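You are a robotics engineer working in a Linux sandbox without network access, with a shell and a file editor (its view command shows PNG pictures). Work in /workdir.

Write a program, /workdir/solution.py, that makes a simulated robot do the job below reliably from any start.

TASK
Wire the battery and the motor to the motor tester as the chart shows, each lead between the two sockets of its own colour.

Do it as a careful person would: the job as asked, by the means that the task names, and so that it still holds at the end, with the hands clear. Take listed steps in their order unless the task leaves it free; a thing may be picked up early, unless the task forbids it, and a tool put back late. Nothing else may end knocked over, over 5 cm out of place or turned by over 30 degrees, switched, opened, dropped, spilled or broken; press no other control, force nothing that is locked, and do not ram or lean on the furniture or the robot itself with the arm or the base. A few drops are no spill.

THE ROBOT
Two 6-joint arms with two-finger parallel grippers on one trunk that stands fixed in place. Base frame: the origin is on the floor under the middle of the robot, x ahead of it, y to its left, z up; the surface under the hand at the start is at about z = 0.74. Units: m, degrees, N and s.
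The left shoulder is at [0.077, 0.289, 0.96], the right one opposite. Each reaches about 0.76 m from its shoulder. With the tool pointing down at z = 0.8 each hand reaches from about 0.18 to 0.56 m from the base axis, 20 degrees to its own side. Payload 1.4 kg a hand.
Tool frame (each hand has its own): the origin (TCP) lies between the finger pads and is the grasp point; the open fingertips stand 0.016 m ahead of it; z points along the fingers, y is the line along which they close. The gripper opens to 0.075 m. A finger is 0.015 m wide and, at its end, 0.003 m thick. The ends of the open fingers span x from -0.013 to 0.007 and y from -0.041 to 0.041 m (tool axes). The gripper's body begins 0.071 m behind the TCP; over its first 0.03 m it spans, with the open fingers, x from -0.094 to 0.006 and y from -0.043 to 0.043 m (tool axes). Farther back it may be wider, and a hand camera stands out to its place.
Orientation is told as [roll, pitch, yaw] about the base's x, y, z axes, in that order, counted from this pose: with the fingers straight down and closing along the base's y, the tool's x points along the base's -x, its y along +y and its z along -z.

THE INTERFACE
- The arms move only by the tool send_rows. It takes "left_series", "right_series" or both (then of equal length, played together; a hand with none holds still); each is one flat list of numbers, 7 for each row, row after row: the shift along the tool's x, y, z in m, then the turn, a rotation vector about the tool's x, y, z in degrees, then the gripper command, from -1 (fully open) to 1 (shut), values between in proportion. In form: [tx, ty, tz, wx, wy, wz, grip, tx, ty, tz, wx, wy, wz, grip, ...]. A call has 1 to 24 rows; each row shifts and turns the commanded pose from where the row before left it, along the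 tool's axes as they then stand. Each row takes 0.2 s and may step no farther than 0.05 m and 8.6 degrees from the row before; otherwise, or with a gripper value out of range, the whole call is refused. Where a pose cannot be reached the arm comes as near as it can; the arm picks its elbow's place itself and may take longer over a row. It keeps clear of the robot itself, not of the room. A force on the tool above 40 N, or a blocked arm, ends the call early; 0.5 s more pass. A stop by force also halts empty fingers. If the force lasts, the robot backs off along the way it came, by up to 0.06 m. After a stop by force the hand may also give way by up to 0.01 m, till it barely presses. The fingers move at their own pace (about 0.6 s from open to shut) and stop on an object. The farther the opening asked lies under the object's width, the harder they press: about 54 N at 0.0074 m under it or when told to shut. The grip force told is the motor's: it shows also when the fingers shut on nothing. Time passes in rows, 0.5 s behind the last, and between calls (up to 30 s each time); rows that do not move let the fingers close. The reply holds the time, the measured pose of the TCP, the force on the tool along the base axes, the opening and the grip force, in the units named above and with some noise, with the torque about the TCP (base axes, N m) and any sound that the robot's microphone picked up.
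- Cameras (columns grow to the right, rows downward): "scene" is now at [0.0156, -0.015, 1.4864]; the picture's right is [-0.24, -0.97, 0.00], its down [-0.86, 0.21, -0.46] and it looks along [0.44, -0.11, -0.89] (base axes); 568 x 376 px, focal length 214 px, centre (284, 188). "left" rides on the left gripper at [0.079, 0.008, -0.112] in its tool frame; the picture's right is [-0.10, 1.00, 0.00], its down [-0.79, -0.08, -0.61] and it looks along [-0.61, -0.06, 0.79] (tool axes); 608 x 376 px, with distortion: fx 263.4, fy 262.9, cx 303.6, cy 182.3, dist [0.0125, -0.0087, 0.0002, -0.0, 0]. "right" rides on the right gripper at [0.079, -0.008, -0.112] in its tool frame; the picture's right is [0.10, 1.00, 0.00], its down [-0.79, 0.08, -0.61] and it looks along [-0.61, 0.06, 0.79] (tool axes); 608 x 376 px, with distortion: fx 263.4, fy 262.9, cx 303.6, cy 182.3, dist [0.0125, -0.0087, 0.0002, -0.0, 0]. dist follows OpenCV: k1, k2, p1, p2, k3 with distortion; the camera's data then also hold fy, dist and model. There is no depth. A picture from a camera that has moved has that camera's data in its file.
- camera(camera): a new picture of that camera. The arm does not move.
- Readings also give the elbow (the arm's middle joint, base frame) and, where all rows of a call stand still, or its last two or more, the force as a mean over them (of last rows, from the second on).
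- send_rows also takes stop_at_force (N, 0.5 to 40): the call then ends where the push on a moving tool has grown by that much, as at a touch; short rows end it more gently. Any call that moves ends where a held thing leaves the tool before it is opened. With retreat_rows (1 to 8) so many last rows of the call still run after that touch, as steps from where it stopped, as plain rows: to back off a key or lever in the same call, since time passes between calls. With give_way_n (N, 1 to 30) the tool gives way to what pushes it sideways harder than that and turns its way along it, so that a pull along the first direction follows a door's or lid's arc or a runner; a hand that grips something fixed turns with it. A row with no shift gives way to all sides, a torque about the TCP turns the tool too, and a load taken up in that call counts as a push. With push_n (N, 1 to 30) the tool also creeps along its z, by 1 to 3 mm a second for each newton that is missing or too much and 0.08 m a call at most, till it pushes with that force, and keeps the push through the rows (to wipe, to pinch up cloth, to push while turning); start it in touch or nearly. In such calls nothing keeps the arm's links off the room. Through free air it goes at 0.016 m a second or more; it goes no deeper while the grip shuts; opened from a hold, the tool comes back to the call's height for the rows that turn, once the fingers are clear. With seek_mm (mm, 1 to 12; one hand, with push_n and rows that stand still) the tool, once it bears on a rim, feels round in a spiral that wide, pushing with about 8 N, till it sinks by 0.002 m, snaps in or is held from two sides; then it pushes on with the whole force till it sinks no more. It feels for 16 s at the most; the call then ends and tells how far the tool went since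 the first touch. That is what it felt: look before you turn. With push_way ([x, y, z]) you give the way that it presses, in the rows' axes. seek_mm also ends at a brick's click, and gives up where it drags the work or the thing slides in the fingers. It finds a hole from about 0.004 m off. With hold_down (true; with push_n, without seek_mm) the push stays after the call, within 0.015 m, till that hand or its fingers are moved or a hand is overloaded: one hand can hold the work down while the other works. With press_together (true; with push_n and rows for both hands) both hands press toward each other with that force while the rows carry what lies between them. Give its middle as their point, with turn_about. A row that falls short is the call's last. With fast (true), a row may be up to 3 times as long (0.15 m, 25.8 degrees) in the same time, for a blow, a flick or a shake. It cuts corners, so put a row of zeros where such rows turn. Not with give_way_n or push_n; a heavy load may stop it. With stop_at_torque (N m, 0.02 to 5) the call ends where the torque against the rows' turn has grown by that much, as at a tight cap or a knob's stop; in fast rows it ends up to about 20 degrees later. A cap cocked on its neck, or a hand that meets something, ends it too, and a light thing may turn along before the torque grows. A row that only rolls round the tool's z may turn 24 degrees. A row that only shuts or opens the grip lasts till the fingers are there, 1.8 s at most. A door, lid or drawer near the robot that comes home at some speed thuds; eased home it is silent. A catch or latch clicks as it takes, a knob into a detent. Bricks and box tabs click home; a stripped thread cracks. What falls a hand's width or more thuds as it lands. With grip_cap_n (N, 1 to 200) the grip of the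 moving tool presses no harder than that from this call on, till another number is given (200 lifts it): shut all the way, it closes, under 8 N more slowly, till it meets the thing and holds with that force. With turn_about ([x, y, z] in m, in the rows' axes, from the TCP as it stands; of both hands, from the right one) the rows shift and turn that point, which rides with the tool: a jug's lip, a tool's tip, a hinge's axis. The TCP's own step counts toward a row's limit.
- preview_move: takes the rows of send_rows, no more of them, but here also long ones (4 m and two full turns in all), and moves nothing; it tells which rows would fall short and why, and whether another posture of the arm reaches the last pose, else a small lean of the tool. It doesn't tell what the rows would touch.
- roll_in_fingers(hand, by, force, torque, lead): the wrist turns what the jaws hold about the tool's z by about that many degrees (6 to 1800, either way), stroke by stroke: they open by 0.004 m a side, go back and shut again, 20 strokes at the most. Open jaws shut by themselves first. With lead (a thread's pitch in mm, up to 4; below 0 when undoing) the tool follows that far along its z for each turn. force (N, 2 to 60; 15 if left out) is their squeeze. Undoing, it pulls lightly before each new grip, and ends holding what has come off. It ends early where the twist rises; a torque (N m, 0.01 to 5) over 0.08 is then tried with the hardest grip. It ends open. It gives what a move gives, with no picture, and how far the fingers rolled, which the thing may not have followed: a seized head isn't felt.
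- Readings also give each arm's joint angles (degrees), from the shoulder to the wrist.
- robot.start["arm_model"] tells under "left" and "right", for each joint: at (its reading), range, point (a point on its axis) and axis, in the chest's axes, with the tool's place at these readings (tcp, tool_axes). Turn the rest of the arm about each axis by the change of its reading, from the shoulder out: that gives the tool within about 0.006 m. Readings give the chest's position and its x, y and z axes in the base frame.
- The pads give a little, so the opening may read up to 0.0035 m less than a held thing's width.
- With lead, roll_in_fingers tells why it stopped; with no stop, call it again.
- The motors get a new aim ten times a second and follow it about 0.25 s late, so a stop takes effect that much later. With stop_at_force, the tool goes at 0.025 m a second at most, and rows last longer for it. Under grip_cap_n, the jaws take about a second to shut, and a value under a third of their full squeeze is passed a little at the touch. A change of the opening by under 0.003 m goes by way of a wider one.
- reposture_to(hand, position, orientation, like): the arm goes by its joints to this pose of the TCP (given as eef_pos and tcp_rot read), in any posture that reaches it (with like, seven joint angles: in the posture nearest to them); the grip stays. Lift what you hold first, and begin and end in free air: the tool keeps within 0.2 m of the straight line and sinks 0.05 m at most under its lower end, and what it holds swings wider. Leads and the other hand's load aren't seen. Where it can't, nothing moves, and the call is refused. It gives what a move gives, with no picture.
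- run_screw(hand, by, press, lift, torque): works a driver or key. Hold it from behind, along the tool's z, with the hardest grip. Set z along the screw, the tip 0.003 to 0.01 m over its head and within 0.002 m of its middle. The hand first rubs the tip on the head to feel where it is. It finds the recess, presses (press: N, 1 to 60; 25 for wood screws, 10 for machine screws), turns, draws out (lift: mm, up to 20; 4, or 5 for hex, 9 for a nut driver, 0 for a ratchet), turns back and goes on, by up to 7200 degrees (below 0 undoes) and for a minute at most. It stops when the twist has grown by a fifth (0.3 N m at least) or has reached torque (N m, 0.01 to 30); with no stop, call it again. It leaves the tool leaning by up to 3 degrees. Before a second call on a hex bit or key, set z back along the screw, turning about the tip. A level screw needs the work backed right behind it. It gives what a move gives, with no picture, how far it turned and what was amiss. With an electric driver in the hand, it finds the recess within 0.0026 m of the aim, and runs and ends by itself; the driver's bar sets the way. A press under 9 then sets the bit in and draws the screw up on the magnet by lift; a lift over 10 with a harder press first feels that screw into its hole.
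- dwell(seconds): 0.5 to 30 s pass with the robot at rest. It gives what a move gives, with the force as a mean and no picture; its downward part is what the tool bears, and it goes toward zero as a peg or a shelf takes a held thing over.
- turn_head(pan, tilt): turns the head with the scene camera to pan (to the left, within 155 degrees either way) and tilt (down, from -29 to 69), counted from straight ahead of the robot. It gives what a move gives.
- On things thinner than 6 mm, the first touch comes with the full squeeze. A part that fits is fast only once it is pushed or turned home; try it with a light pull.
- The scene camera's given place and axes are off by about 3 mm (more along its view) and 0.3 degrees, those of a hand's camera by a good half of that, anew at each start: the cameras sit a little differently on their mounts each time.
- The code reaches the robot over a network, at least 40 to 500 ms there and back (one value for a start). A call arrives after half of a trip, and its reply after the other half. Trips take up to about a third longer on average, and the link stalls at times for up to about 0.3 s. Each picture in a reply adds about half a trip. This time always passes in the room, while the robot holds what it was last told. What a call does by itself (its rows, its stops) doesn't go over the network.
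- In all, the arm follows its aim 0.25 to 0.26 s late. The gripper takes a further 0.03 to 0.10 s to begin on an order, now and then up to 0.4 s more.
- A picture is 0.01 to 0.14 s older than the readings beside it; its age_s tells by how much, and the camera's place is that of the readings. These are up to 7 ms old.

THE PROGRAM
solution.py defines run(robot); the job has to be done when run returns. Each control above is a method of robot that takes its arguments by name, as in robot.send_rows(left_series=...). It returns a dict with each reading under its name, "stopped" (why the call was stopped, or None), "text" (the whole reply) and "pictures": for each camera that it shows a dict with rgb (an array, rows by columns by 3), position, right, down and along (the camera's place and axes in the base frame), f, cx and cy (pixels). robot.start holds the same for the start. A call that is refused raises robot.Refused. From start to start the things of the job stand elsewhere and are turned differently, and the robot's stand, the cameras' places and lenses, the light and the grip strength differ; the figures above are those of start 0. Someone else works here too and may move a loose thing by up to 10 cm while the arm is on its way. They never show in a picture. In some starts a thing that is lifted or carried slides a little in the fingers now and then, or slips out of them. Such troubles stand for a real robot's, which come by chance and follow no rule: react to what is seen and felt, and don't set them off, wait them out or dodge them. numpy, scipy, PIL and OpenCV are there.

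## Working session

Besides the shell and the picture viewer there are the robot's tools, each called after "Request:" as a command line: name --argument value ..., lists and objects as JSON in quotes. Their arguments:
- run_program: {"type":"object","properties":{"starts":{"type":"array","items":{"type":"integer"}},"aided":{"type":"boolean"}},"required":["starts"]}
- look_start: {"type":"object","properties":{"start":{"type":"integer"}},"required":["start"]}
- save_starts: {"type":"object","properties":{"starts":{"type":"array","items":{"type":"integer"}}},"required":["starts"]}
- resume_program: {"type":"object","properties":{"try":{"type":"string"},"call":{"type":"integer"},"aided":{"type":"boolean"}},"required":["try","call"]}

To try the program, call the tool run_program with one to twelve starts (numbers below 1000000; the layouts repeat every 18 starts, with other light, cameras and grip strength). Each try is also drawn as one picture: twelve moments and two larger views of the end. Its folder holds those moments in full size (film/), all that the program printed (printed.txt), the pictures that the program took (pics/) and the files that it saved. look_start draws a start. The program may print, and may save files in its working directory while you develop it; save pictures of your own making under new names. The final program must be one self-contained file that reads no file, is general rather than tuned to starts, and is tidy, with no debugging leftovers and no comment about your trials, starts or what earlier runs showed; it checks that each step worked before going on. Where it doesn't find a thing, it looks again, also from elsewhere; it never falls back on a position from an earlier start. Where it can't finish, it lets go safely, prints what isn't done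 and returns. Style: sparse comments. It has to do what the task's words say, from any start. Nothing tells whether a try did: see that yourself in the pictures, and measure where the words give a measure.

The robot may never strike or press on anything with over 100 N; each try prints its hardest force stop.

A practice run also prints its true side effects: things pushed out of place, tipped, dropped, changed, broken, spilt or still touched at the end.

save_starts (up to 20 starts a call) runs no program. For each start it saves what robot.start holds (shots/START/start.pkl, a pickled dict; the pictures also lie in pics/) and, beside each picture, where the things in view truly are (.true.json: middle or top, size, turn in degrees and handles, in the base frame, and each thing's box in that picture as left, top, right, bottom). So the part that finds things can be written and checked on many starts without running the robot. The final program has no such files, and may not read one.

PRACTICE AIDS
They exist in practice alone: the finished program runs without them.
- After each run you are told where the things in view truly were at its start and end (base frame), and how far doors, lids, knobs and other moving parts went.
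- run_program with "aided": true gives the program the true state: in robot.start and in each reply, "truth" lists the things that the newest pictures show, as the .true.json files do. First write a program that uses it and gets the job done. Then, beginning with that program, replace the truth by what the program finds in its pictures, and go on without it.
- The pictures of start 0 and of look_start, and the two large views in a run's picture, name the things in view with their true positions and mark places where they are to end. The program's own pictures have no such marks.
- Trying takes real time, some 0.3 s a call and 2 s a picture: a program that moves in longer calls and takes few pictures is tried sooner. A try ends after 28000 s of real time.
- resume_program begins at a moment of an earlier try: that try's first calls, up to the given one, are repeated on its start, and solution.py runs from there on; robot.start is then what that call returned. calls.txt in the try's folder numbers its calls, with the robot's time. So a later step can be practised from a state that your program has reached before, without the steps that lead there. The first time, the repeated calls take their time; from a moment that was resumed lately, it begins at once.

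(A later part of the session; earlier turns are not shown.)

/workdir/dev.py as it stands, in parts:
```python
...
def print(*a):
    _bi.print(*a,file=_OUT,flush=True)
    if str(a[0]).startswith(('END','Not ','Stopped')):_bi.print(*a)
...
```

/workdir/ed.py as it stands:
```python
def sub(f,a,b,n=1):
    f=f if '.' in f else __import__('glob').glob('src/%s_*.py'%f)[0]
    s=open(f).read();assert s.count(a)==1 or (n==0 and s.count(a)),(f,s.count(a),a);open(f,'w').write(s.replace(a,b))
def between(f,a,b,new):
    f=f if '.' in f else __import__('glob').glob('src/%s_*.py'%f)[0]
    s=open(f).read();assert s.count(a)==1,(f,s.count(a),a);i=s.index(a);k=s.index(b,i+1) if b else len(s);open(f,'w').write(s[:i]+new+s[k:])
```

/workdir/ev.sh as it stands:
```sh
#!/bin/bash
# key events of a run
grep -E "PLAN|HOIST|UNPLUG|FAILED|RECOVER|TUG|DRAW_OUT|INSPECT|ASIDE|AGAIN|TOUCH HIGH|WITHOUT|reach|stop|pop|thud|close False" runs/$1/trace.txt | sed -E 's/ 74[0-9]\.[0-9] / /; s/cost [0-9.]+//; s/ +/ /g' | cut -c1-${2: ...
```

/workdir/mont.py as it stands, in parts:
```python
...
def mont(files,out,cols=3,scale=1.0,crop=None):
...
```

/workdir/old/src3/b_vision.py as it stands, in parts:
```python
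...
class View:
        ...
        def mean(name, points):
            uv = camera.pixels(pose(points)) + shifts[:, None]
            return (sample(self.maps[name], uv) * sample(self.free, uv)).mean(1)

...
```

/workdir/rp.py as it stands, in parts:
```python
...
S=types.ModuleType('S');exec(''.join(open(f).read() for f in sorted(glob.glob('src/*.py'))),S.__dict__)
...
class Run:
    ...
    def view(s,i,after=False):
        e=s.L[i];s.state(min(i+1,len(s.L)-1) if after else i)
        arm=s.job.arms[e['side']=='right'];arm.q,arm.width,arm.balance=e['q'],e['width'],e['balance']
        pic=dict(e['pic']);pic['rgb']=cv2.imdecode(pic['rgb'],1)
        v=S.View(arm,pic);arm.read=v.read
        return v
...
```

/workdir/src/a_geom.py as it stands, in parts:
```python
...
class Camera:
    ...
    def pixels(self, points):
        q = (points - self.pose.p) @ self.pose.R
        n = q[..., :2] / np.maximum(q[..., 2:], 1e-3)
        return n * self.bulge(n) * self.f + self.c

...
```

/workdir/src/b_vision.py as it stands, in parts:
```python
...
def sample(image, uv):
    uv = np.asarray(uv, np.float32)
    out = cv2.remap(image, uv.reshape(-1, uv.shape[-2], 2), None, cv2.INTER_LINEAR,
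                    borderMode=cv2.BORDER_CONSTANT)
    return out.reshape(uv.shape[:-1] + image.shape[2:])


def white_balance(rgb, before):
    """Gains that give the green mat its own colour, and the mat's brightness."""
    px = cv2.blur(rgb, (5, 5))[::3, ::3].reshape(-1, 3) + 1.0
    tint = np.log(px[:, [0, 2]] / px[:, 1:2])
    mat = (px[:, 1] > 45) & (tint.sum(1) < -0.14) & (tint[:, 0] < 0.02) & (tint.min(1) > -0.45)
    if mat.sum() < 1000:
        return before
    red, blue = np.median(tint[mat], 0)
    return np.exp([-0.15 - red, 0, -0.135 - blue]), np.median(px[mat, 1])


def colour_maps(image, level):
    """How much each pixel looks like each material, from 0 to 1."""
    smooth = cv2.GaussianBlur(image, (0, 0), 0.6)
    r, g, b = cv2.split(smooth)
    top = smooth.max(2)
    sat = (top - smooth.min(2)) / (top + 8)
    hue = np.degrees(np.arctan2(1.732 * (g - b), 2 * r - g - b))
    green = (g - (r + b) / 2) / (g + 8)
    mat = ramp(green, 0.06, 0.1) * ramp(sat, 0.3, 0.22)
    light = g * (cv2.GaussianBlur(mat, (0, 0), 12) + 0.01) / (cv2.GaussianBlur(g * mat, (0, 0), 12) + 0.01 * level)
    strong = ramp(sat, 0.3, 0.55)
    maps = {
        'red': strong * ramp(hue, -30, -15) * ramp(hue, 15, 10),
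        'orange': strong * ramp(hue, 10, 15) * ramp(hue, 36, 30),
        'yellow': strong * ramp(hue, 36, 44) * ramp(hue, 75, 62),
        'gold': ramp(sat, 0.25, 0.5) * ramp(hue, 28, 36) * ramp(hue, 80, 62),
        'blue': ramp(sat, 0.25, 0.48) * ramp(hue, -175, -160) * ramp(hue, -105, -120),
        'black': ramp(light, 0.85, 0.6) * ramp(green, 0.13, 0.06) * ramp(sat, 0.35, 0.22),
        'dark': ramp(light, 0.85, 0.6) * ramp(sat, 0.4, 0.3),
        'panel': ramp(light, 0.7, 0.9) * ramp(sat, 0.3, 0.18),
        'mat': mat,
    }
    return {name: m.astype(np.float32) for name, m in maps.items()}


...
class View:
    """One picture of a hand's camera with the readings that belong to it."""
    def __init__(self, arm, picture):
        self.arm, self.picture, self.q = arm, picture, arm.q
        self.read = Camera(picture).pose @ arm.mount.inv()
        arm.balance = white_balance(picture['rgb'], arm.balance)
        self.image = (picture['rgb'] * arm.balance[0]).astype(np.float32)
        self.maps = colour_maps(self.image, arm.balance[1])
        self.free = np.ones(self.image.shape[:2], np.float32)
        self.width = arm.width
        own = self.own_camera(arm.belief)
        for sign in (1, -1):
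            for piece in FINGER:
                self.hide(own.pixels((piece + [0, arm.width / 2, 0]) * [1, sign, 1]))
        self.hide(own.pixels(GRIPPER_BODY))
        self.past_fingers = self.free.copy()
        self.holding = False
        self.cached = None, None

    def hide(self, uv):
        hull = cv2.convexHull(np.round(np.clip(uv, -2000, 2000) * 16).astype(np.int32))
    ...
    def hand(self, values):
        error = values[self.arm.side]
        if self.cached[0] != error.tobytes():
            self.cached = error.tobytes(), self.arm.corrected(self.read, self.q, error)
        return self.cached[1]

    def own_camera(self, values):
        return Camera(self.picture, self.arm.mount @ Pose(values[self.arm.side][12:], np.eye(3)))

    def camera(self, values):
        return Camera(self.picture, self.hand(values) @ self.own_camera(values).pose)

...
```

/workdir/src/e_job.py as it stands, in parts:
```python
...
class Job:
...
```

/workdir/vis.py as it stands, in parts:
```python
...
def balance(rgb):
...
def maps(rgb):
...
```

View /workdir/v/m.png

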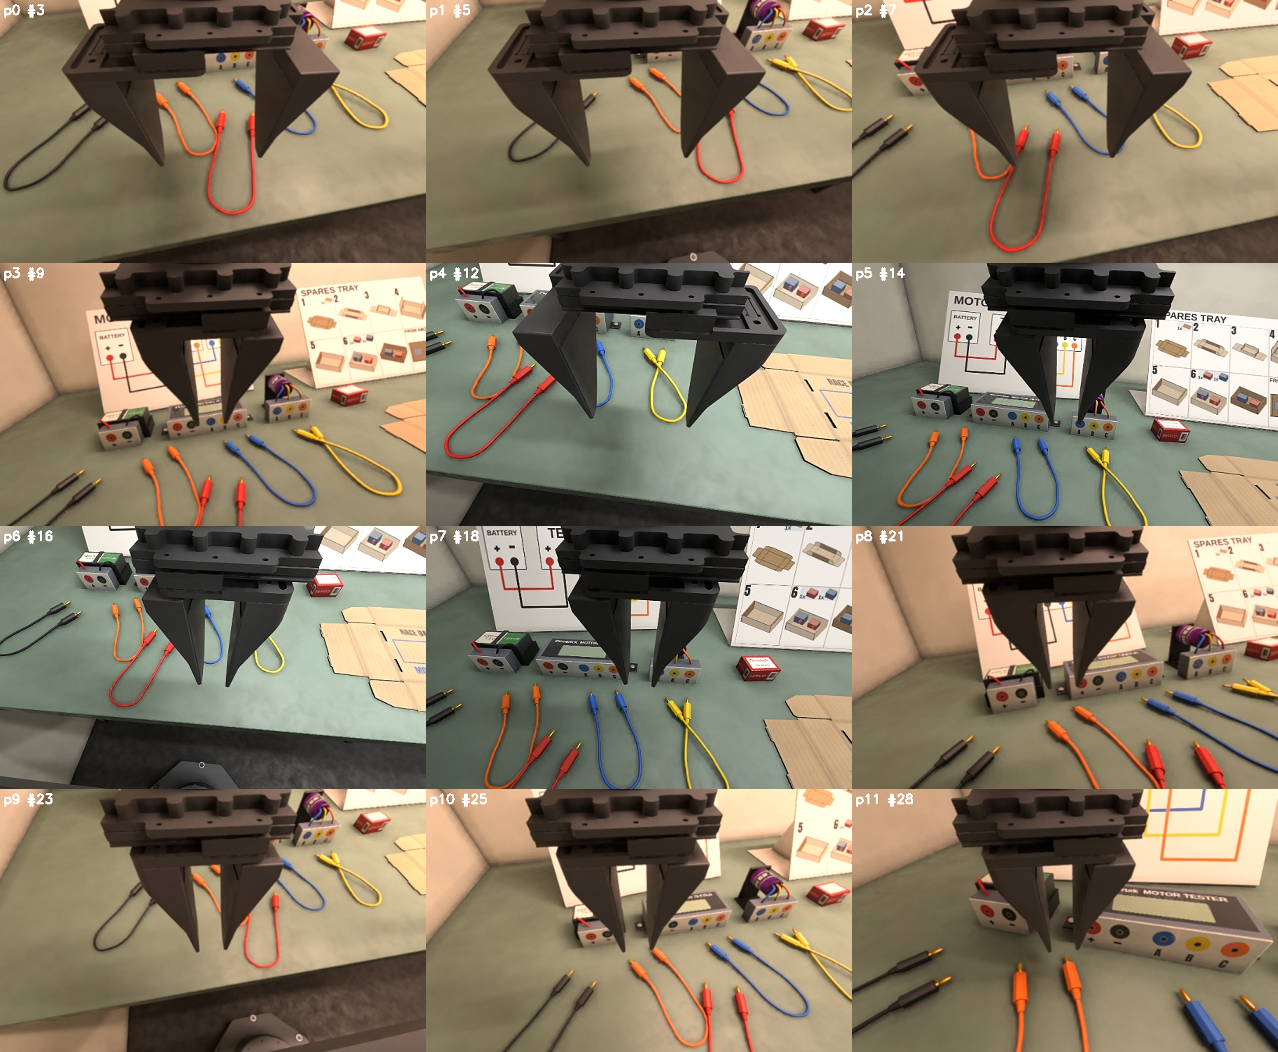

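Request:
save_starts --starts '[1000,1001,1002,1003,1004,1005,1006,1007,1008,1009,1010,1011,1012,1013,1014,1015,1016,1017,1018,1019]'

```text
shots/1000: start.pkl, pics/000_scene.true.json, pics/000_right.true.json, pics/000_left.true.json
shots/1001: start.pkl, pics/000_scene.true.json, pics/000_right.true.json, pics/000_left.true.json
shots/1002: start.pkl, pics/000_scene.true.json, pics/000_right.true.json, pics/000_left.true.json
shots/1003: start.pkl, pics/000_scene.true.json, pics/000_right.true.json, pics/000_left.true.json
shots/1004: start.pkl, pics/000_scene.true.json, pics/000_right.true.json, pics/000_left.true.json
shots/1005: start.pkl, pics/000_scene.true.json, pics/000_right.true.json, pics/000_left.true.json
shots/1006: start.pkl, pics/000_scene.true.json, pics/000_right.true.json, pics/000_left.true.json
shots/1007: start.pkl, pics/000_scene.true.json, pics/000_right.true.json, pics/000_left.true.json
shots/1008: start.pkl, pics/000_scene.true.json, pics/000_right.true.json, pics/000_left.true.json
shots/1009: start.pkl, pics/000_scene.true.json, pics/000_right.true.json, pics/000_left.true.json
shots/1010: start.pkl, pics/000_scene.true.json, pics/000_right.true.json, pics/000_left.true.json
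shots/1011: start.pkl, pics/000_scene.true.json, pics/000_right.true.json, pics/000_left.true.json
shots/1012: start.pkl, pics/000_scene.true.json, pics/000_right.true.json, pics/000_left.true.json
shots/1013: start.pkl, pics/000_scene.true.json, pics/000_right.true.json, pics/000_left.true.json
shots/1014: start.pkl, pics/000_scene.true.json, pics/000_right.true.json, pics/000_left.true.json
shots/1015: start.pkl, pics/000_scene.true.json, pics/000_right.true.json, pics/000_left.true.json
shots/1016: start.pkl, pics/000_scene.true.json, pics/000_right.true.json, pics/000_left.true.json
shots/1017: start.pkl, pics/000_scene.true.json, pics/000_right.true.json, pics/000_left.true.json
shots/1018: start.pkl, pics/000_scene.true.json, pics/000_right.true.json, pics/000_left.true.json
shots/1019: start.pkl, pics/000_scene.true.json, pics/000_right.true.json, pics/000_left.true.json
```

```bash
cd /workdir; ls shots | tr '\n' ' '; ls runs | wc -l; df -h . | tail -1
```

```text
0 1 10 1000 1001 1002 1003 1004 1005 1006 1007 1008 1009 1010 1011 1012 1013 1014 1015 1016 1017 1018 1019 11 12 13 14 15 16 17 2 3 4 5 6 7 8 9 65
/dev/vda        252G  5.4G   76G   7% /
```

Request:
save_starts --starts '[1020,1021,1022,1023,1024,1025,1026,1027,1028,1029,1030,1031,1032,1033,1034,1035,1036,1037,1038,1039]'

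```text
shots/1020: start.pkl, pics/000_scene.true.json, pics/000_right.true.json, pics/000_left.true.json
shots/1021: start.pkl, pics/000_scene.true.json, pics/000_right.true.json, pics/000_left.true.json
shots/1022: start.pkl, pics/000_scene.true.json, pics/000_right.true.json, pics/000_left.true.json
shots/1023: start.pkl, pics/000_scene.true.json, pics/000_right.true.json, pics/000_left.true.json
shots/1024: start.pkl, pics/000_scene.true.json, pics/000_right.true.json, pics/000_left.true.json
shots/1025: start.pkl, pics/000_scene.true.json, pics/000_right.true.json, pics/000_left.true.json
shots/1026: start.pkl, pics/000_scene.true.json, pics/000_right.true.json, pics/000_left.true.json
shots/1027: start.pkl, pics/000_scene.true.json, pics/000_right.true.json, pics/000_left.true.json
shots/1028: start.pkl, pics/000_scene.true.json, pics/000_right.true.json, pics/000_left.true.json
shots/1029: start.pkl, pics/000_scene.true.json, pics/000_right.true.json, pics/000_left.true.json
shots/1030: start.pkl, pics/000_scene.true.json, pics/000_right.true.json, pics/000_left.true.json
shots/1031: start.pkl, pics/000_scene.true.json, pics/000_right.true.json, pics/000_left.true.json
shots/1032: start.pkl, pics/000_scene.true.json, pics/000_right.true.json, pics/000_left.true.json
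shots/1033: start.pkl, pics/000_scene.true.json, pics/000_right.true.json, pics/000_left.true.json
shots/1034: start.pkl, pics/000_scene.true.json, pics/000_right.true.json, pics/000_left.true.json
shots/1035: start.pkl, pics/000_scene.true.json, pics/000_right.true.json, pics/000_left.true.json
shots/1036: start.pkl, pics/000_scene.true.json, pics/000_right.true.json, pics/000_left.true.json
shots/1037: start.pkl, pics/000_scene.true.json, pics/000_right.true.json, pics/000_left.true.json
shots/1038: start.pkl, pics/000_scene.true.json, pics/000_right.true.json, pics/000_left.true.json
shots/1039: start.pkl, pics/000_scene.true.json, pics/000_right.true.json, pics/000_left.true.json
```

Request:
save_starts --starts '[1040,1041,1042,1043,1044,1045,1046,1047,1048,1049,1050,1051,1052,1053,1054,1055,1056,1057,1058,1059]'

```text
shots/1040: start.pkl, pics/000_scene.true.json, pics/000_right.true.json, pics/000_left.true.json
shots/1041: start.pkl, pics/000_scene.true.json, pics/000_right.true.json, pics/000_left.true.json
shots/1042: start.pkl, pics/000_scene.true.json, pics/000_right.true.json, pics/000_left.true.json
shots/1043: start.pkl, pics/000_scene.true.json, pics/000_right.true.json, pics/000_left.true.json
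shots/1044: start.pkl, pics/000_scene.true.json, pics/000_right.true.json, pics/000_left.true.json
shots/1045: start.pkl, pics/000_scene.true.json, pics/000_right.true.json, pics/000_left.true.json
shots/1046: start.pkl, pics/000_scene.true.json, pics/000_right.true.json, pics/000_left.true.json
shots/1047: start.pkl, pics/000_scene.true.json, pics/000_right.true.json, pics/000_left.true.json
shots/1048: start.pkl, pics/000_scene.true.json, pics/000_right.true.json, pics/000_left.true.json
shots/1049: start.pkl, pics/000_scene.true.json, pics/000_right.true.json, pics/000_left.true.json
shots/1050: start.pkl, pics/000_scene.true.json, pics/000_right.true.json, pics/000_left.true.json
shots/1051: start.pkl, pics/000_scene.true.json, pics/000_right.true.json, pics/000_left.true.json
shots/1052: start.pkl, pics/000_scene.true.json, pics/000_right.true.json, pics/000_left.true.json
shots/1053: start.pkl, pics/000_scene.true.json, pics/000_right.true.json, pics/000_left.true.json
shots/1054: start.pkl, pics/000_scene.true.json, pics/000_right.true.json, pics/000_left.true.json
shots/1055: start.pkl, pics/000_scene.true.json, pics/000_right.true.json, pics/000_left.true.json
shots/1056: start.pkl, pics/000_scene.true.json, pics/000_right.true.json, pics/000_left.true.json
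shots/1057: start.pkl, pics/000_scene.true.json, pics/000_right.true.json, pics/000_left.true.json
shots/1058: start.pkl, pics/000_scene.true.json, pics/000_right.true.json, pics/000_left.true.json
shots/1059: start.pkl, pics/000_scene.true.json, pics/000_right.true.json, pics/000_left.true.json
```

```bash
cd /workdir; ls shots | wc -l; cat mont.py
```

```text
78
import sys,cv2,numpy as np
def mont(files,out,cols=3,scale=1.0,crop=None):
    ims=[]
    for f in files:
        im=cv2.imread(f) if isinstance(f,str) else f
        if crop: im=im[crop[1]:crop[3],crop[0]:crop[2]]
        if scale!=1: im=cv2.resize(im,None,fx=scale,fy=scale,interpolation=cv2.INTER_CUBIC)
        ims.append(im)
    h=max(i.shape[0] for i in ims);w=max(i.shape[1] for i in ims)
    rows=(len(ims)+cols-1)//cols
    M=np.zeros((rows*h,cols*w,3),np.uint8)
    for k,i in enumerate(ims):
        M[k//cols*h:k//cols*h+i.shape[0],k%cols*w:k%cols*w+i.shape[1]]=i
    cv2.imwrite(out,M)
if __name__=='__main__':
    mont(sys.argv[4:],sys.argv[1],int(sys.argv[2]),float(sys.argv[3]))
```

```bash
cd /workdir && cat > t33.py <<'E'
from rp import *
import os
rows=[]
def stats(start,name):
    job=S.Job(types.SimpleNamespace(start=start))
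    for arm in job.arms:
        pic=start['pictures'][arm.side];v=S.View(arm,pic);cam=v.camera(job.belief)
        g=np.array([[x,y,0.74] for x in np.arange(0.22,0.45,0.005) for y in np.arange(-0.2,0.3,0.005)])
        uv=cam.pixels(g);ok=S.sample(v.free,uv)>0.9
        im=cv2.blur(pic['rgb'],(5,5)).astype(np.float32)+1
        px=S.sample(im,uv[ok]);t=np.log(px[:,[0,2]]/px[:,1:2])
        mt=np.median(t,0);lev=np.median(px[:,1])
        own=v.own_camera(job.belief)
        m=cv2.erode((v.free<0.5).astype(np.uint8),np.ones((15,15)))>0
        gp=im[m];gp=gp[gp[:,1]<np.percentile(gp[:,1],70)]
        gt=np.log(gp.mean(0)[[0,2]]/gp.mean(0)[1])
        old=S.white_balance(pic['rgb'],(np.ones(3),100))
        ot=np.array([-0.15,-0.135])-np.log(old[0][[0,2]])
        gray=pic['rgb'][...,1].astype(np.float32);hp=gray-cv2.GaussianBlur(gray,(0,0),1.5)
        noise=1.48*np.median(abs(hp));sharp=np.percentile(abs(hp),99.5)
        rows.append((name,arm.side,*mt,lev,*gt,gp[:,1].mean(),*(ot-mt),noise,sharp,ok.sum()))
for d in sorted(glob.glob('shots/*'),key=lambda s:int(s[6:])):
    stats(pickle.load(open(d+'/start.pkl','rb')),d[6:])
for d in sorted(glob.glob('runs/01[678]_*')):
    if int(d.split('start')[1])>17: stats(pickle.load(open(d+'/log.pkl','rb'))['start'],d[5:])
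A=np.array([r[2:] for r in rows])
names='matR matB lev gripR gripB griplev oldErrR oldErrB noise sharp n'.split()
for k,n in enumerate(names): print(n,np.round(np.percentile(A[:,k],[0,2,10,50,90,98,100]),3))
D=A[:,:2]-A[:,3:5];print('mat-grip',np.percentile(D,[0,2,10,50,90,98,100],axis=0).T)
for r in sorted(rows,key=lambda r:-max(abs(r[8]),abs(r[9])))[:14]: print(r[0],r[1],np.round(r[2:],3))
pickle.dump(rows,open('casts.pkl','wb'))
E
python3 t33.py
```

```text
matR [-0.201 -0.166 -0.131 -0.089 -0.053 -0.031  0.105]
matB [-0.288 -0.246 -0.218 -0.17  -0.123 -0.094 -0.083]
lev [ 70.     80.777  89.355 106.    131.738 153.904 166.438]
gripR [-0.083 -0.045 -0.005  0.036  0.077  0.105  0.243]
gripB [-0.214 -0.196 -0.149 -0.099 -0.043 -0.018  0.004]
griplev [23.783 29.906 34.636 40.245 48.572 53.223 63.125]
oldErrR [-0.255 -0.017 -0.013 -0.002  0.007  0.015  0.019]
oldErrB [-0.027 -0.022 -0.018 -0.002  0.012  0.017  0.087]
noise [1.059 1.075 1.118 1.249 1.511 1.622 1.756]
sharp [21.1   22.638 27.124 39.288 57.134 64.958 73.727]
n [1904.   1915.36 2932.1  4048.5  4423.2  4505.58 4560.  ]
mat-grip [[-0.1524 -0.1502 -0.1423 -0.1264 -0.1121 -0.105  -0.0993]
 [-0.1105 -0.1063 -0.097  -0.0744 -0.0466 -0.0315 -0.0076]]
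018_start42 left [   0.105   -0.222  154.089    0.243   -0.214   45.17    -0.255    0.087    1.164   32.298 3856.   ]
1006 left [  -0.055   -0.122  101.       0.061   -0.057   40.155   -0.013   -0.027    1.184   42.34  4300.   ]
018_start44 left [  -0.08    -0.135  120.754    0.041   -0.099   35.367   -0.01    -0.026    1.164   42.321 3690.   ]
1052 left [  -0.079   -0.098  103.75     0.037   -0.052   35.53    -0.011   -0.024    1.132   40.58  4090.   ]
1034 left [  -0.099   -0.151  121.543    0.024   -0.1     41.212   -0.007   -0.024    1.161   27.063 3417.   ]
1045 left [  -0.069   -0.157  127.938    0.047   -0.121   40.123   -0.019   -0.022    1.169   33.391 3859.   ]
1025 left [  -0.139   -0.088  124.      -0.034   -0.041   35.619   -0.013   -0.022    1.105   34.651 3125.   ]
1005 left [  -0.076   -0.178  131.       0.036   -0.129   45.804   -0.014   -0.022    1.147   34.876 3695.   ]
1016 left [  -0.079   -0.15   126.126    0.033   -0.119   38.724   -0.01    -0.022    1.171   42.792 3928.   ]
1024 left [  -0.088   -0.158   91.344    0.032   -0.096   38.642   -0.009   -0.021    1.182   46.377 4249.   ]
017_start26 left [  -0.104   -0.152  123.75     0.002   -0.101   39.12    -0.01    -0.02     1.146   32.482 3178.   ]
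018_start26 left [  -0.104   -0.152  123.75     0.002   -0.101   39.12    -0.01    -0.02     1.146   32.482 3178.   ]
1017 left [  -0.097   -0.094  148.       0.003   -0.051   41.258   -0.018   -0.02     1.123   32.914 3114.   ]
1009 left [  -0.108   -0.132   94.375   -0.001   -0.066   36.52    -0.017   -0.02     1.166   40.879 4299.   ]
```

```bash
cd /workdir && cat > t34.py <<'E'
from rp import *
def new_balance(rgb,free,before):
    px=cv2.blur(rgb,(5,5))[::3,::3].reshape(-1,3)+1.0
    tint=np.log(px[:,[0,2]]/px[:,1:2])
    g=np.median(tint[free[::3,::3].ravel()==0],0)
    rel=tint-g
    mat=(px[:,1]>45)&(rel.sum(1)<-0.08)&(rel[:,0]<-0.03)&(rel.min(1)>-0.4)
    if mat.sum()<1000: return before,g,mat.sum()
    red,blue=np.median(tint[mat],0)
    return (np.exp([-0.15-red,0,-0.135-blue]),np.median(px[mat,1])),g,mat.sum()
for d in sorted(glob.glob('runs/018_*'))+sorted(glob.glob('runs/016_*')):
    r=Run(d[5:]);out={'left':[],'right':[]}
    for i in range(0,min(len(r.L),110),4):
        v=r.view(i);old=v.arm.balance
        n,g,c=new_balance(v.picture['rgb'],v.past_fingers,old)
        mt=np.array([-0.15,-0.135])-np.log(n[0][[0,2]])
        out[v.arm.side].append(np.r_[np.log(n[0]/old[0])[[0,2]],n[1]/old[1],mt-g,mt,c])
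    for s,o in out.items():
        o=np.array(o);print(d[5:],s[0],'diff',abs(o[:,:2]).max(0),'lev',o[:,2].min().round(2),o[:,2].max().round(2),'rel',o[:,3:5].min(0),o[:,3:5].max(0),'mat sd',o[:,5:7].std(0),int(o[:,7].min()))
E
python3 t34.py; python3 - <<'E'
import pickle,numpy as np
rows=pickle.load(open('/workdir/casts.pkl','rb'))
for k,n in ((4,'lev'),(10,'noise'),(11,'sharp'),(2,'R'),(3,'B')):
    s=sorted(rows,key=lambda r:r[k]);print(n,[(r[0],r[1][0],round(float(r[k]),2)) for r in s[:5]],'...',[(r[0],r[1][0],round(float(r[k]),2)) for r in s[-5:]])
E
```

```text
018_start21 l diff [0.0007 0.0013] lev 1.0 1.01 rel [-0.1433 -0.0761] [-0.1179 -0.0066] mat sd [0.0056 0.0087] 9628
018_start21 r diff [0.0008 0.0014] lev 0.99 1.01 rel [-0.1467 -0.0733] [-0.129   0.0069] mat sd [0.005  0.0061] 9543
018_start24 l diff [0.0024 0.0068] lev 1.0 1.04 rel [-0.1448 -0.0773] [-0.1164  0.0012] mat sd [0.0054 0.0075] 8629
018_start24 r diff [0.0032 0.0049] lev 0.94 1.03 rel [-0.1456 -0.0661] [-0.1143 -0.0046] mat sd [0.0034 0.0032] 7405
018_start26 l diff [0.0039 0.0108] lev 0.97 1.01 rel [-0.1369 -0.0962] [-0.085  -0.0472] mat sd [0.0051 0.0054] 9558
018_start26 r diff [0.0011 0.0036] lev 1.0 1.02 rel [-0.1359 -0.0774] [-0.0866  0.0157] mat sd [0.0041 0.0053] 8374
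018_start28 l diff [0.0007 0.0012] lev 1.0 1.01 rel [-0.1348 -0.0792] [-0.1102 -0.0072] mat sd [0.0036 0.0082] 10631
018_start28 r diff [0.0009 0.0007] lev 0.99 1.01 rel [-0.1557 -0.0747] [-0.1252  0.0317] mat sd [0.0048 0.0068] 8401
018_start31 l diff [0.0018 0.0034] lev 1.0 1.02 rel [-0.1436 -0.0506] [-0.1252 -0.0284] mat sd [0.006  0.0079] 10019
018_start31 r diff [0.0073 0.0132] lev 0.85 1.02 rel [-0.1542 -0.0788] [-0.1244  0.0104] mat sd [0.0068 0.0041] 8345
018_start33 l diff [0.0053 0.0047] lev 0.96 1.02 rel [-0.1383 -0.068 ] [-0.1056  0.0126] mat sd [0.0057 0.0068] 9443
018_start33 r diff [0.0026 0.0044] lev 0.94 1.01 rel [-0.1505 -0.0708] [-0.1297  0.0202] mat sd [0.0066 0.0076] 8917
018_start39 l diff [0.0005 0.0017] lev 0.99 1.01 rel [-0.1422 -0.0642] [-0.1225 -0.0299] mat sd [0.0038 0.0059] 9709
018_start39 r diff [0.003  0.0046] lev 0.99 1.08 rel [-0.1601 -0.0832] [-0.1343 -0.0444] mat sd [0.0042 0.0049] 9124
018_start42 l diff [0.2443 0.1369] lev 1.02 1.61 rel [-0.1502 -0.0357] [-0.1275  0.0373] mat sd [0.0034 0.0105] 10072
018_start42 r diff [0.0005 0.0017] lev 0.99 1.0 rel [-0.1341 -0.0656] [-0.1191  0.0093] mat sd [0.0049 0.0083] 9663
018_start44 l diff [0.0078 0.0222] lev 0.93 1.01 rel [-0.134  -0.0729] [-0.0953  0.0078] mat sd [0.0035 0.0091] 9400
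018_start44 r diff [0.0017 0.0032] lev 0.94 1.0 rel [-0.1457 -0.077 ] [-0.1101  0.0138] mat sd [0.0058 0.0063] 7342
018_start46 l diff [0.0014 0.002 ] lev 1.0 1.02 rel [-0.1348 -0.0728] [-0.1209  0.0026] mat sd [0.002  0.0092] 10519
018_start46 r diff [0.0019 0.002 ] lev 1.0 1.05 rel [-0.1432 -0.0745] [-0.0931  0.003 ] mat sd [0.0053 0.0069] 8354
018_start49 l diff [0.004  0.0026] lev 0.97 1.0 rel [-0.1315 -0.0848] [-0.1086 -0.009 ] mat sd [0.0076 0.0089] 8692
018_start49 r diff [0.0094 0.0155] lev 0.74 1.01 rel [-0.1553 -0.076 ] [-0.1129  0.0147] mat sd [0.0087 0.0085] 7947
018_start51 l diff [0.0004 0.0013] lev 1.0 1.0 rel [-0.1409 -0.0662] [-0.112  -0.0223] mat sd [0.0041 0.0075] 9270
018_start51 r diff [0.0018 0.001 ] lev 1.0 1.03 rel [-0.1481 -0.0793] [-0.1243  0.0189] mat sd [0.0056 0.0067] 8976
016_start0 l diff [0.0018 0.0033] lev 0.99 1.05 rel [-0.1425 -0.0683] [-0.1164 -0.0427] mat sd [0.0036 0.0079] 9369
016_start0 r diff [0.0083 0.0069] lev 0.95 1.04 rel [-0.1379 -0.0744] [-0.1042  0.0021] mat sd [0.0067 0.0065] 8369
016_start1 l diff [0.0017 0.0014] lev 0.99 1.01 rel [-0.1473 -0.0704] [-0.1116  0.0084] mat sd [0.0044 0.0088] 10167
016_start1 r diff [0.001  0.0027] lev 0.96 1.0 rel [-0.1437 -0.0585] [-0.1233  0.0012] mat sd [0.0047 0.0062] 7490
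016_start13 l diff [0.0101 0.0035] lev 1.0 1.01 rel [-0.1484 -0.0545] [-0.1335 -0.0183] mat sd [0.0052 0.0049] 9157
016_start13 r diff [0.0006 0.0014] lev 0.99 1.0 rel [-0.1534 -0.0877] [-0.1199  0.0002] mat sd [0.0053 0.0057] 8649
016_start14 l diff [0.0095 0.0082] lev 0.96 1.04 rel [-0.1321 -0.0534] [-0.1193  0.0147] mat sd [0.0047 0.0076] 9289
016_start14 r diff [0.0066 0.0051] lev 0.93 1.05 rel [-0.1442 -0.076 ] [-0.1201  0.025 ] mat sd [0.0055 0.0081] 9074
016_start15 l diff [0.0015 0.0034] lev 1.0 1.01 rel [-0.1419 -0.0795] [-0.1312 -0.0018] mat sd [0.0024 0.0083] 8859
016_start15 r diff [0.0019 0.0017] lev 1.0 1.01 rel [-0.1512 -0.0803] [-0.1346  0.0118] mat sd [0.0042 0.0048] 7918
016_start16 l diff [0.0033 0.0066] lev 0.98 1.01 rel [-0.1391 -0.0605] [-0.0848 -0.0275] mat sd [0.0056 0.0046] 9973
016_start16 r diff [0.0019 0.0026] lev 1.0 1.07 rel [-0.1442 -0.0694] [-0.1144 -0.024 ] mat sd [0.0048 0.0063] 7807
016_start17 l diff [0.0039 0.0024] lev 1.0 1.01 rel [-0.1405 -0.0592] [-0.1203  0.0302] mat sd [0.004  0.0072] 9876
016_start17 r diff [0.0005 0.0012] lev 0.98 1.0 rel [-0.1467 -0.0775] [-0.1271  0.0173] mat sd [0.0064 0.0049] 8358
016_start2 l diff [0.0008 0.0015] lev 1.0 1.01 rel [-0.136  -0.0943] [-0.1193 -0.0606] mat sd [0.0036 0.008 ] 9773
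016_start2 r diff [0.0008 0.0014] lev 1.0 1.02 rel [-0.1387 -0.0844] [-0.1212 -0.0442] mat sd [0.0032 0.0054] 10265
016_start3 l diff [0.0076 0.024 ] lev 0.91 1.01 rel [-0.1459 -0.0765] [-0.1034  0.0084] mat sd [0.004  0.0105] 8935
016_start3 r diff [0.0034 0.0025] lev 0.99 1.04 rel [-0.14   -0.0748] [-0.1206  0.0045] mat sd [0.0065 0.0088] 10427
016_start6 l diff [0.0014 0.0035] lev 1.0 1.01 rel [-0.1465 -0.0513] [-0.1175  0.0106] mat sd [0.0031 0.0058] 8806
016_start6 r diff [0.0031 0.0056] lev 0.93 1.01 rel [-0.1471 -0.0461] [-0.1296  0.022 ] mat sd [0.0049 0.0053] 8525
016_start8 l diff [0.0061 0.0161] lev 0.96 1.01 rel [-0.1385 -0.0789] [-0.0908  0.0079] mat sd [0.0038 0.0062] 10037
016_start8 r diff [0.0011 0.0016] lev 0.99 1.02 rel [-0.1429 -0.0819] [-0.1252 -0.0108] mat sd [0.0038 0.0036] 9345
016_start9 l diff [0.0013 0.003 ] lev 1.0 1.03 rel [-0.1443 -0.0791] [-0.1222 -0.0097] mat sd [0.004  0.0094] 10050
016_start9 r diff [0.0006 0.0004] lev 1.0 1.01 rel [-0.1504 -0.088 ] [-0.1169 -0.0338] mat sd [0.0051 0.0033] 8711
lev [('018_start39', 'r', 70.0), ('13', 'l', 75.96), ('15', 'l', 79.72), ('1010', 'l', 80.0), ('1028', 'r', 80.7)] ... [('018_start42', 'l', 154.09), ('017_start24', 'l', 154.44), ('018_start24', 'l', 154.44), ('1032', 'l', 160.25), ('018_start42', 'r', 166.44)]
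noise [('1030', 'l', 1.06), ('1032', 'l', 1.07), ('1040', 'l', 1.07), ('15', 'l', 1.07), ('1012', 'l', 1.07)] ... [('1038', 'r', 1.62), ('1056', 'r', 1.64), ('1035', 'r', 1.67), ('1053', 'r', 1.67), ('018_start42', 'r', 1.76)]
sharp [('1027', 'l', 21.1), ('3', 'l', 22.08), ('017_start26', 'r', 22.36), ('018_start26', 'r', 22.36), ('1000', 'l', 22.64)] ... [('1056', 'r', 64.99), ('017_start31', 'r', 65.69), ('018_start31', 'r', 65.69), ('1053', 'r', 68.88), ('018_start42', 'r', 73.73)]
R [('12', 'r', -0.2), ('0', 'r', -0.18), ('017_start29', 'l', -0.17), ('017_start29', 'r', -0.17), ('10', 'r', -0.17)] ... [('018_start39', 'l', -0.03), ('1044', 'l', -0.03), ('1029', 'l', -0.01), ('13', 'l', 0.0), ('018_start42', 'l', 0.11)]
B [('1028', 'r', -0.29), ('1028', 'l', -0.25), ('14', 'r', -0.25), ('1029', 'l', -0.25), ('1044', 'l', -0.25)] ... [('1017', 'l', -0.09), ('1025', 'l', -0.09), ('1006', 'r', -0.09), ('017_start29', 'l', -0.09), ('1059', 'r', -0.08)]
```

```bash
cd /workdir && cat > t35.py <<'E'
from rp import *
def nb(rgb,free,a,b):
    px=cv2.blur(rgb,(5,5))[::3,::3].reshape(-1,3)+1.0
    tint=np.log(px[:,[0,2]]/px[:,1:2])
    h=free[::3,::3].ravel()==0
    rel=tint-np.median(tint[h],0)
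    mat=~h&(px[:,1]>45)&(rel[:,0]<a)&(rel[:,1]<b)&(rel.min(1)>-0.35)
    return np.r_[np.median(tint[mat],0),np.median(px[mat,1]),mat.sum()]
res={}
for d in sorted(glob.glob('runs/018_*')):
    r=Run(d[5:])
    for i in range(0,min(len(r.L),110),3):
        v=r.view(i);old=v.arm.balance
        if '42' in d and v.arm.side=='left':continue
        ot=np.array([-0.15,-0.135])-np.log(old[0][[0,2]])
        for a,b in ((-0.03,0.07),(-0.05,0.07),(-0.06,0.09),(-0.07,0.1)):
            n=nb(v.picture['rgb'],v.past_fingers,a,b)
            res.setdefault((a,b),[]).append(np.r_[n[:2]-ot,n[2]/old[1],n[3]])
for k,o in res.items(): print(k);print(np.percentile(o,[0,1,50,99,100],axis=0).T)
E
python3 t35.py
```

```text
(-0.03, 0.07)
[[   -0.0022    -0.0017    -0.         0.0019     0.0038]
 [   -0.004     -0.0016     0.0008     0.0049     0.0057]
 [    0.9478     0.9639     1.         1.0378     1.049 ]
 [ 7267.      8580.5    11841.5    15488.44   16280.    ]]
(-0.05, 0.07)
[[   -0.0065    -0.0024    -0.0006     0.0011     0.0028]
 [   -0.0142    -0.003      0.0003     0.0043     0.0057]
 [    0.9469     0.9806     1.         1.0413     1.0588]
 [ 7086.      8249.74   11450.     15391.43   16109.    ]]
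(-0.06, 0.09)
[[   -0.0094    -0.0029    -0.0007     0.0011     0.0026]
 [   -0.0182    -0.003      0.0002     0.004      0.0057]
 [    0.9204     0.9854     1.008      1.0474     1.0615]
 [ 7034.      8231.92   11353.     15202.03   16018.    ]]
(-0.07, 0.1)
[[   -0.0141    -0.004     -0.0009     0.0008     0.0026]
 [   -0.0212    -0.0042     0.0001     0.004      0.0057]
 [    0.9027     0.9827     1.0089     1.0506     1.0692]
 [ 5735.      8082.24   11244.5    14916.34   15963.    ]]
```

```bash
cd /workdir && python3 - <<'E'
from ed import *
between('b','def white_balance(','def colour_maps(','''def white_balance(rgb, free, before):
    """Gains that give the mat its own colour, and the mat's brightness. It is what looks greener than the hand."""
    px, free = cv2.blur(rgb, (5, 5))[::3, ::3].reshape(-1, 3) + 1.0, free[::3, ::3].ravel() > 0
    tint = np.log(px[:, [0, 2]] / px[:, 1:2])
    more = tint - np.median(tint[~free], 0)
    mat = free & (px[:, 1] > 45) & (more[:, 0] < -0.04) & (more[:, 1] < 0.08) & (more.min(1) > -0.35)
    if mat.sum() < 1000:
        return before
    red, blue = np.median(tint[mat], 0)
    return np.exp([-0.15 - red, 0, -0.135 - blue]), np.median(px[mat, 1])


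''')
sub('b','''        arm.balance = white_balance(picture['rgb'], arm.balance)
        self.image = (picture['rgb'] * arm.balance[0]).astype(np.float32)
        self.maps = colour_maps(self.image, arm.balance[1])
        self.free = np.ones(self.image.shape[:2], np.float32)
''','''        self.free = np.ones(picture['rgb'].shape[:2], np.float32)
''')
sub('b','''        self.past_fingers = self.free.copy()
        self.holding''','''        self.past_fingers = self.free.copy()
        arm.balance = white_balance(picture['rgb'], self.free, arm.balance)
        self.image = (picture['rgb'] * arm.balance[0]).astype(np.float32)
        self.maps = colour_maps(self.image, arm.balance[1])
        self.holding''')
E
sed -n 12,26p src/b_vision.py; cat > t36.py <<'E'
from rp import *
r=Run('018_start42');ims=[]
for i in (2,11,22,154):
    v=r.view(i);ims.append(np.clip(v.image,0,255).astype(np.uint8)[::-1,::-1,::-1].copy())
    m=np.zeros(v.image.shape,np.float32)
    for n,c in dict(red=(0,0,255),orange=(0,128,255),yellow=(0,255,255),blue=(255,0,0),black=(255,255,255),mat=(0,70,0)).items(): m+=(v.maps[n]*v.free)[...,None]*c
    ims.append(np.clip(m,0,255).astype(np.uint8)[::-1,::-1].copy())
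mont(ims,'v/m.png',2,0.9)
E
python3 t36.py; for s in 26 31 21; do echo == $s; ./ev.sh 018_start$s 130; done
```

```text
def white_balance(rgb, free, before):
    """Gains that give the mat its own colour, and the mat's brightness. It is what looks greener than the hand."""
    px, free = cv2.blur(rgb, (5, 5))[::3, ::3].reshape(-1, 3) + 1.0, free[::3, ::3].ravel() > 0
    tint = np.log(px[:, [0, 2]] / px[:, 1:2])
    more = tint - np.median(tint[~free], 0)
    mat = free & (px[:, 1] > 45) & (more[:, 0] < -0.04) & (more[:, 1] < 0.08) & (more.min(1) > -0.35)
    if mat.sum() < 1000:
        return before
    red, blue = np.median(tint[mat], 0)
    return np.exp([-0.15 - red, 0, -0.135 - blue]), np.median(px[mat, 1])


def colour_maps(image, level):
    """How much each pixel looks like each material, from 0 to 1."""
== 26
#16 p6 t=20 PLAN right blue (338 45 y-2 p0.3) lean 20 tester blu[340 46 746 y-2 t90] blu[338 -2 746 y-2 t90]
#46 p12 t=69 PLAN right blue (379 -35 y-37 p-0.0) lean 20 motor blu[431 54 770 y0 t90] blu[377 -36 746 y-38 t90]
#76 p18 t=118 PLAN right yellow (341 -73 y-2 p22.2) lean 20 tester yel[346 -73 746 y7 t90] yel[352 -120 746 y7 t90]
 #84 p20 TOUCH HIGH 3.4
#112 p25 t=181 PLAN right yellow (356 -109 y-57 p0.2) lean 20 motor yel[431 26 770 y0 t92] yel[351 -111 746 y-58 t90]
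#142 p31 t=229 PLAN right orange (395 120 y6 p0.2) lean 20 tester ora[390 165 746 y5 t90] ora[394 117 746 y5 t90]
#171 p37 t=277 PLAN right orange (379 145 y53 p0.3) lean 20 motor ora[378 144 746 y53 t90] ora[430 -2 770 y0 t92]
#203 p43 t=341 PLAN left black (299 215 y-11 p0.4) lean -4 None RELAY (348 206 746.0 y0 p0.0) bla[311 259 746 y-13 t90] bla[300 21
#226 p47 t=376 PLAN left red (323 114 y-3 p0.3) lean 8 None RELAY (348 230 746.0 y0 p0.0) red[328 124 746 y-19 t90] red[321 112 74
 #229 p48 PICK FAILED h 47.0 red[328 124 746 y-19 t90] red[321 112 746 y-4 t90]
#229 p48 t=381 PLAN left red (330 127 y-18 p0.6) lean 20 battery red[328 124 746 y-19 t90] red[321 112 746 y-4 t90]
 #233 p49 PICK FAILED h 47.4 red[328 124 746 y-19 t90] red[321 112 746 y-4 t90]
#233 p49 t=386 PLAN left black (317 263 y15 p0.3) lean 8 None RELAY (348 230 746.0 y0 p0.0) bla[317 261 746 y15 t90] bla[342 205 7
#255 p53 t=417 PLAN left black (340 207 y9 p0.2) lean 20 tester bla[344 227 746 y-4 t90] bla[340 204 746 y9 t90]
#286 p59 t=467 PLAN left black (342 223 y59 p0.3) lean 20 battery bla[342 221 746 y59 t89] bla[431 94 770 y0 t90]
#319 p66 t=517 RECOVER red red[328 124 746 y-19 t90] red[321 112 746 y-3 t90]
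#321 p67 TUG red red[328 124 746 y-19 t90] red[321 112 746 y-3 t90]
#334 p69 t=542 PLAN left red (323 36 y-5 p0.3) lean 8 None RELAY (346 256 746.0 y0 p0.0) red[325 123 746 y15 t90] red[322 33 746 y
#356 p73 t=581 PLAN left red (347 253 y1 p0.3) lean 20 battery red[311 185 746 y-65 t90] red[346 249 746 y1 t87]
#386 p79 t=627 RECOVER red red[313 182 746 y250 t90] red[431 250 770 y1 t90]
#388 p80 t=629 INSPECT 2
#394 p83 DRAW_OUT ('battery', 'red') red[313 182 746 y250 t90] red[431 250 770 y1 t90]
 #403 left ['heard: pop'] [-0.3, 0.8, -0.8]
#404 p85 UNPLUG ('battery', 'red') True
#404 p85 HOIST ('battery', 'red')
 #421 p87 AGAIN ('battery', 'red') 11.7 1
#435 p89 t=726 PLAN left red (267 384 y95 p-0.1) lean 20 tester red[267 381 746 y95 t90] red[431 250 770 y1 t89]
#461 p94 t=778 INSPECT 10
 #481 p102 AGAIN ('motor', 'orange') 13.3 0
 #500 p104 AGAIN ('motor', 'yellow') 13.4 0
== 31
#18 p7 t=35 PLAN right blue (390 -175 y1 p0.2) lean 20 tester blu[390 -168 746 y1 t90] blu[391 -216 746 y1 t90]
#48 p13 t=96 PLAN right blue (404 -219 y-55 p0.5) lean 20 motor blu[480 -96 770 y0 t91] blu[396 -214 746 y-56 t90]
#76 p19 t=154 PLAN right orange (349 -21 y-9 p0.2) lean 20 tester ora[351 32 746 y-7 t87] ora[343 -16 746 y-8 t90]
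#107 p26 t=218 PLAN right orange (392 36 y75 p0.1) lean 20 motor ora[384 41 746 y74 t88] ora[480 -152 770 y0 t91]
#136 p32 t=289 PLAN right black (363 -75 y98 p0.1) lean 20 tester bla[310 -79 746 y99 t88] bla[356 -70 746 y97 t88]
 #139 p33 PICK FAILED h 44.8 bla[310 -79 746 y99 t88] bla[356 -70 746 y97 t88]
#139 p33 t=298 PLAN right black (316 -83 y99 p0.9) lean 20 tester bla[310 -79 746 y99 t88] bla[356 -70 746 y97 t88]
#151 p36 HOIST ('tester', 'black')
 #168 p38 AGAIN ('tester', 'black') 13.1 1
#182 p40 t=406 RECOVER black bla[481 -56 770 y0 t89] bla[364 -13 747 y126 t83]
#184 p41 t=410 PLAN right black (372 -17 y134 p-0.1) lean 20 battery bla[481 -56 770 y0 t89] bla[364 -13 747 y126 t83]
#212 p47 t=471 PLAN right yellow (333 -293 y31 p0.3) lean 20 tester yel[301 -244 746 y28 t90] yel[324 -286 746 y28 t90]
#243 p54 t=537 PLAN right red (441 -136 y12 p9.1) lean 20 tester red[431 -93 746 y3 t90] red[432 -133 746 y11 t90]
#271 p60 t=595 PLAN right yellow (431 -185 y-83 p12.5) lean 20 motor yel[423 -181 746 y-89 t90] yel[481 -124 770 y0 t90]
 #298 p66 AGAIN ('motor', 'yellow') 8.8 1
#312 p68 t=684 PLAN right red (410 -25 y63 p-0.1) lean 26 battery red[403 -20 746 y63 t90] red[479 -29 770 y2 t90]
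 #320 p70 TOUCH HIGH 3.1
 #326 p71 close False h 1.3 w 13.7
 #329 p71 PICK FAILED h 16.8 red[402 -19 746 y65 t90] red[479 -29 770 y2 t90]
#332 p72 t=728 PLAN right red (410 -24 y66 p-0.1) lean 26 battery red[402 -19 746 y65 t90] red[479 -29 770 y2 t90]
 #340 p74 close False h 0.6 w 14.3
 #343 p74 PICK FAILED h 15.6 red[400 -18 746 y67 t90] red[479 -29 770 y2 t90]
#346 p75 t=760 RECOVER red red[400 -18 746 y67 t90] red[479 -29 770 y2 t90]
#348 p76 t=764 INSPECT 2
 #361 p81 AGAIN ('tester', 'red') 13.4 0
#375 p82 DRAW_OUT ('tester', 'red') red[400 -18 746 y66 t90] red[481 -28 770 y1 t89]
 #386 left ['heard: pop'] [-3.1, 1.5, 0.0]
#387 p84 UNPLUG ('tester', 'red') True
#387 p84 HOIST ('tester', 'red')
#407 p87 t=899 PLAN left red (363 50 y53 p0.3) lean 20 battery red[361 51 747 y52 t88] red[481 -28 770 y0 t89]
#434 p92 t=957 INSPECT 10
== 21
#20 p8 t=35 PLAN right yellow (419 -126 y-34 p0.1) lean 20 tester yel[422 -121 746 y-34 t90] yel[396 -162 746 y-34 t90]
#50 p15 t=91 PLAN right yellow (396 -163 y-57 p0.2) lean 20 motor yel[481 -24 770 y0 t91] yel[396 -161 746 y-57 t90]
#80 p22 t=146 PLAN right orange (420 62 y4 p0.2) lean 20 tester ora[418 112 746 y4 t90] ora[422 64 746 y4 t90]
#111 p29 t=203 PLAN right orange (410 84 y54 p0.3) lean 20 motor ora[412 88 746 y54 t90] ora[481 -52 770 y1 t91]
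#142 p36 t=267 PLAN right red (358 -3 y29 p0.6) lean 20 tester red[336 37 746 y26 t90] red[360 -1 746 y30 t88]
#170 p42 t=320 PLAN left red (324 143 y58 p0.3) lean 20 battery red[326 145 746 y58 t90] red[481 72 770 y0 t91]
#200 p48 t=380 PLAN left black (310 203 y-9 p0.5) lean 8 None RELAY (394 224 746.0 y0 p0.0) bla[311 205 746 y-10 t90] bla[303 159 
#221 p52 t=418 PLAN left black (320 127 y-53 p0.4) lean 20 battery bla[396 222 746 y-13 t90] bla[325 128 746 y-53 t90]
 #246 p57 AGAIN ('battery', 'black') 9.5 1
#260 p59 t=495 PLAN left black (436 245 y28 p0.1) lean 20 tester bla[441 248 746 y28 t90] bla[481 170 770 y1 t90]
#320 p77 t=610 PLAN left blue (440 -12 y-15 p0.1) lean 20 tester blu[445 -10 746 y-16 t90] blu[432 -56 746 y-15 t90]
 #328 p79 TOUCH HIGH 9.3
 #328 p79 PICK FAILED h 9.3 blu[445 -10 746 y-16 t90] blu[432 -56 746 y-14 t91]
#328 p79 t=624 RECOVER blue blu[445 -10 746 y-16 t90] blu[432 -56 746 y-14 t91]
#331 p80 TUG blue blu[445 -10 746 y-16 t90] blu[432 -56 746 y-14 t90]
 #339 left ['stopped in row 6 (left hand): the held thing left the tool; the commanded pose is now the measured one'] [-1.5, 1.0, 
#345 p82 t=654 PLAN right blue (417 -69 y-20 p0.4) lean 20 motor blu[445 -10 746 y-16 t90] blu[420 -66 746 y-20 t90]
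 #388 p94 AGAIN ('motor', 'blue') 7.2 1
#403 p96 t=758 PLAN right blue (441 -12 y-15 p0.0) lean 20 tester blu[429 -31 746 y40 t90] blu[481 -137 770 y0 t89]
 #406 p97 PICK FAILED h 46.0 blu[429 -31 746 y40 t90] blu[481 -137 770 y0 t89]
#406 p97 t=763 PLAN right blue (424 -35 y33 p7.3) lean 20 tester blu[429 -31 746 y40 t90] blu[481 -137 770 y0 t89]
 #419 right ['stopped in row 3 (right hand): the held thing left the tool; the commanded pose is now the measured one'] [0.4, -0.1
 #419 p100 BRING FAILED w 0.0
 #419 p100 ASIDE blue
#425 p101 t=794 RECOVER blue blu[415 -37 746 y46 t90] blu[481 -137 770 y0 t89]
#427 p102 t=796 PLAN right blue (411 -41 y46 p0.3) lean 20 tester blu[415 -37 746 y46 t90] blu[481 -137 770 y0 t89]
 #458 p110 AGAIN ('tester', 'blue') 8.4 1
#482 p112 t=900 INSPECT 10
 #499 p118 AGAIN ('motor', 'yellow') 13.3 0
```

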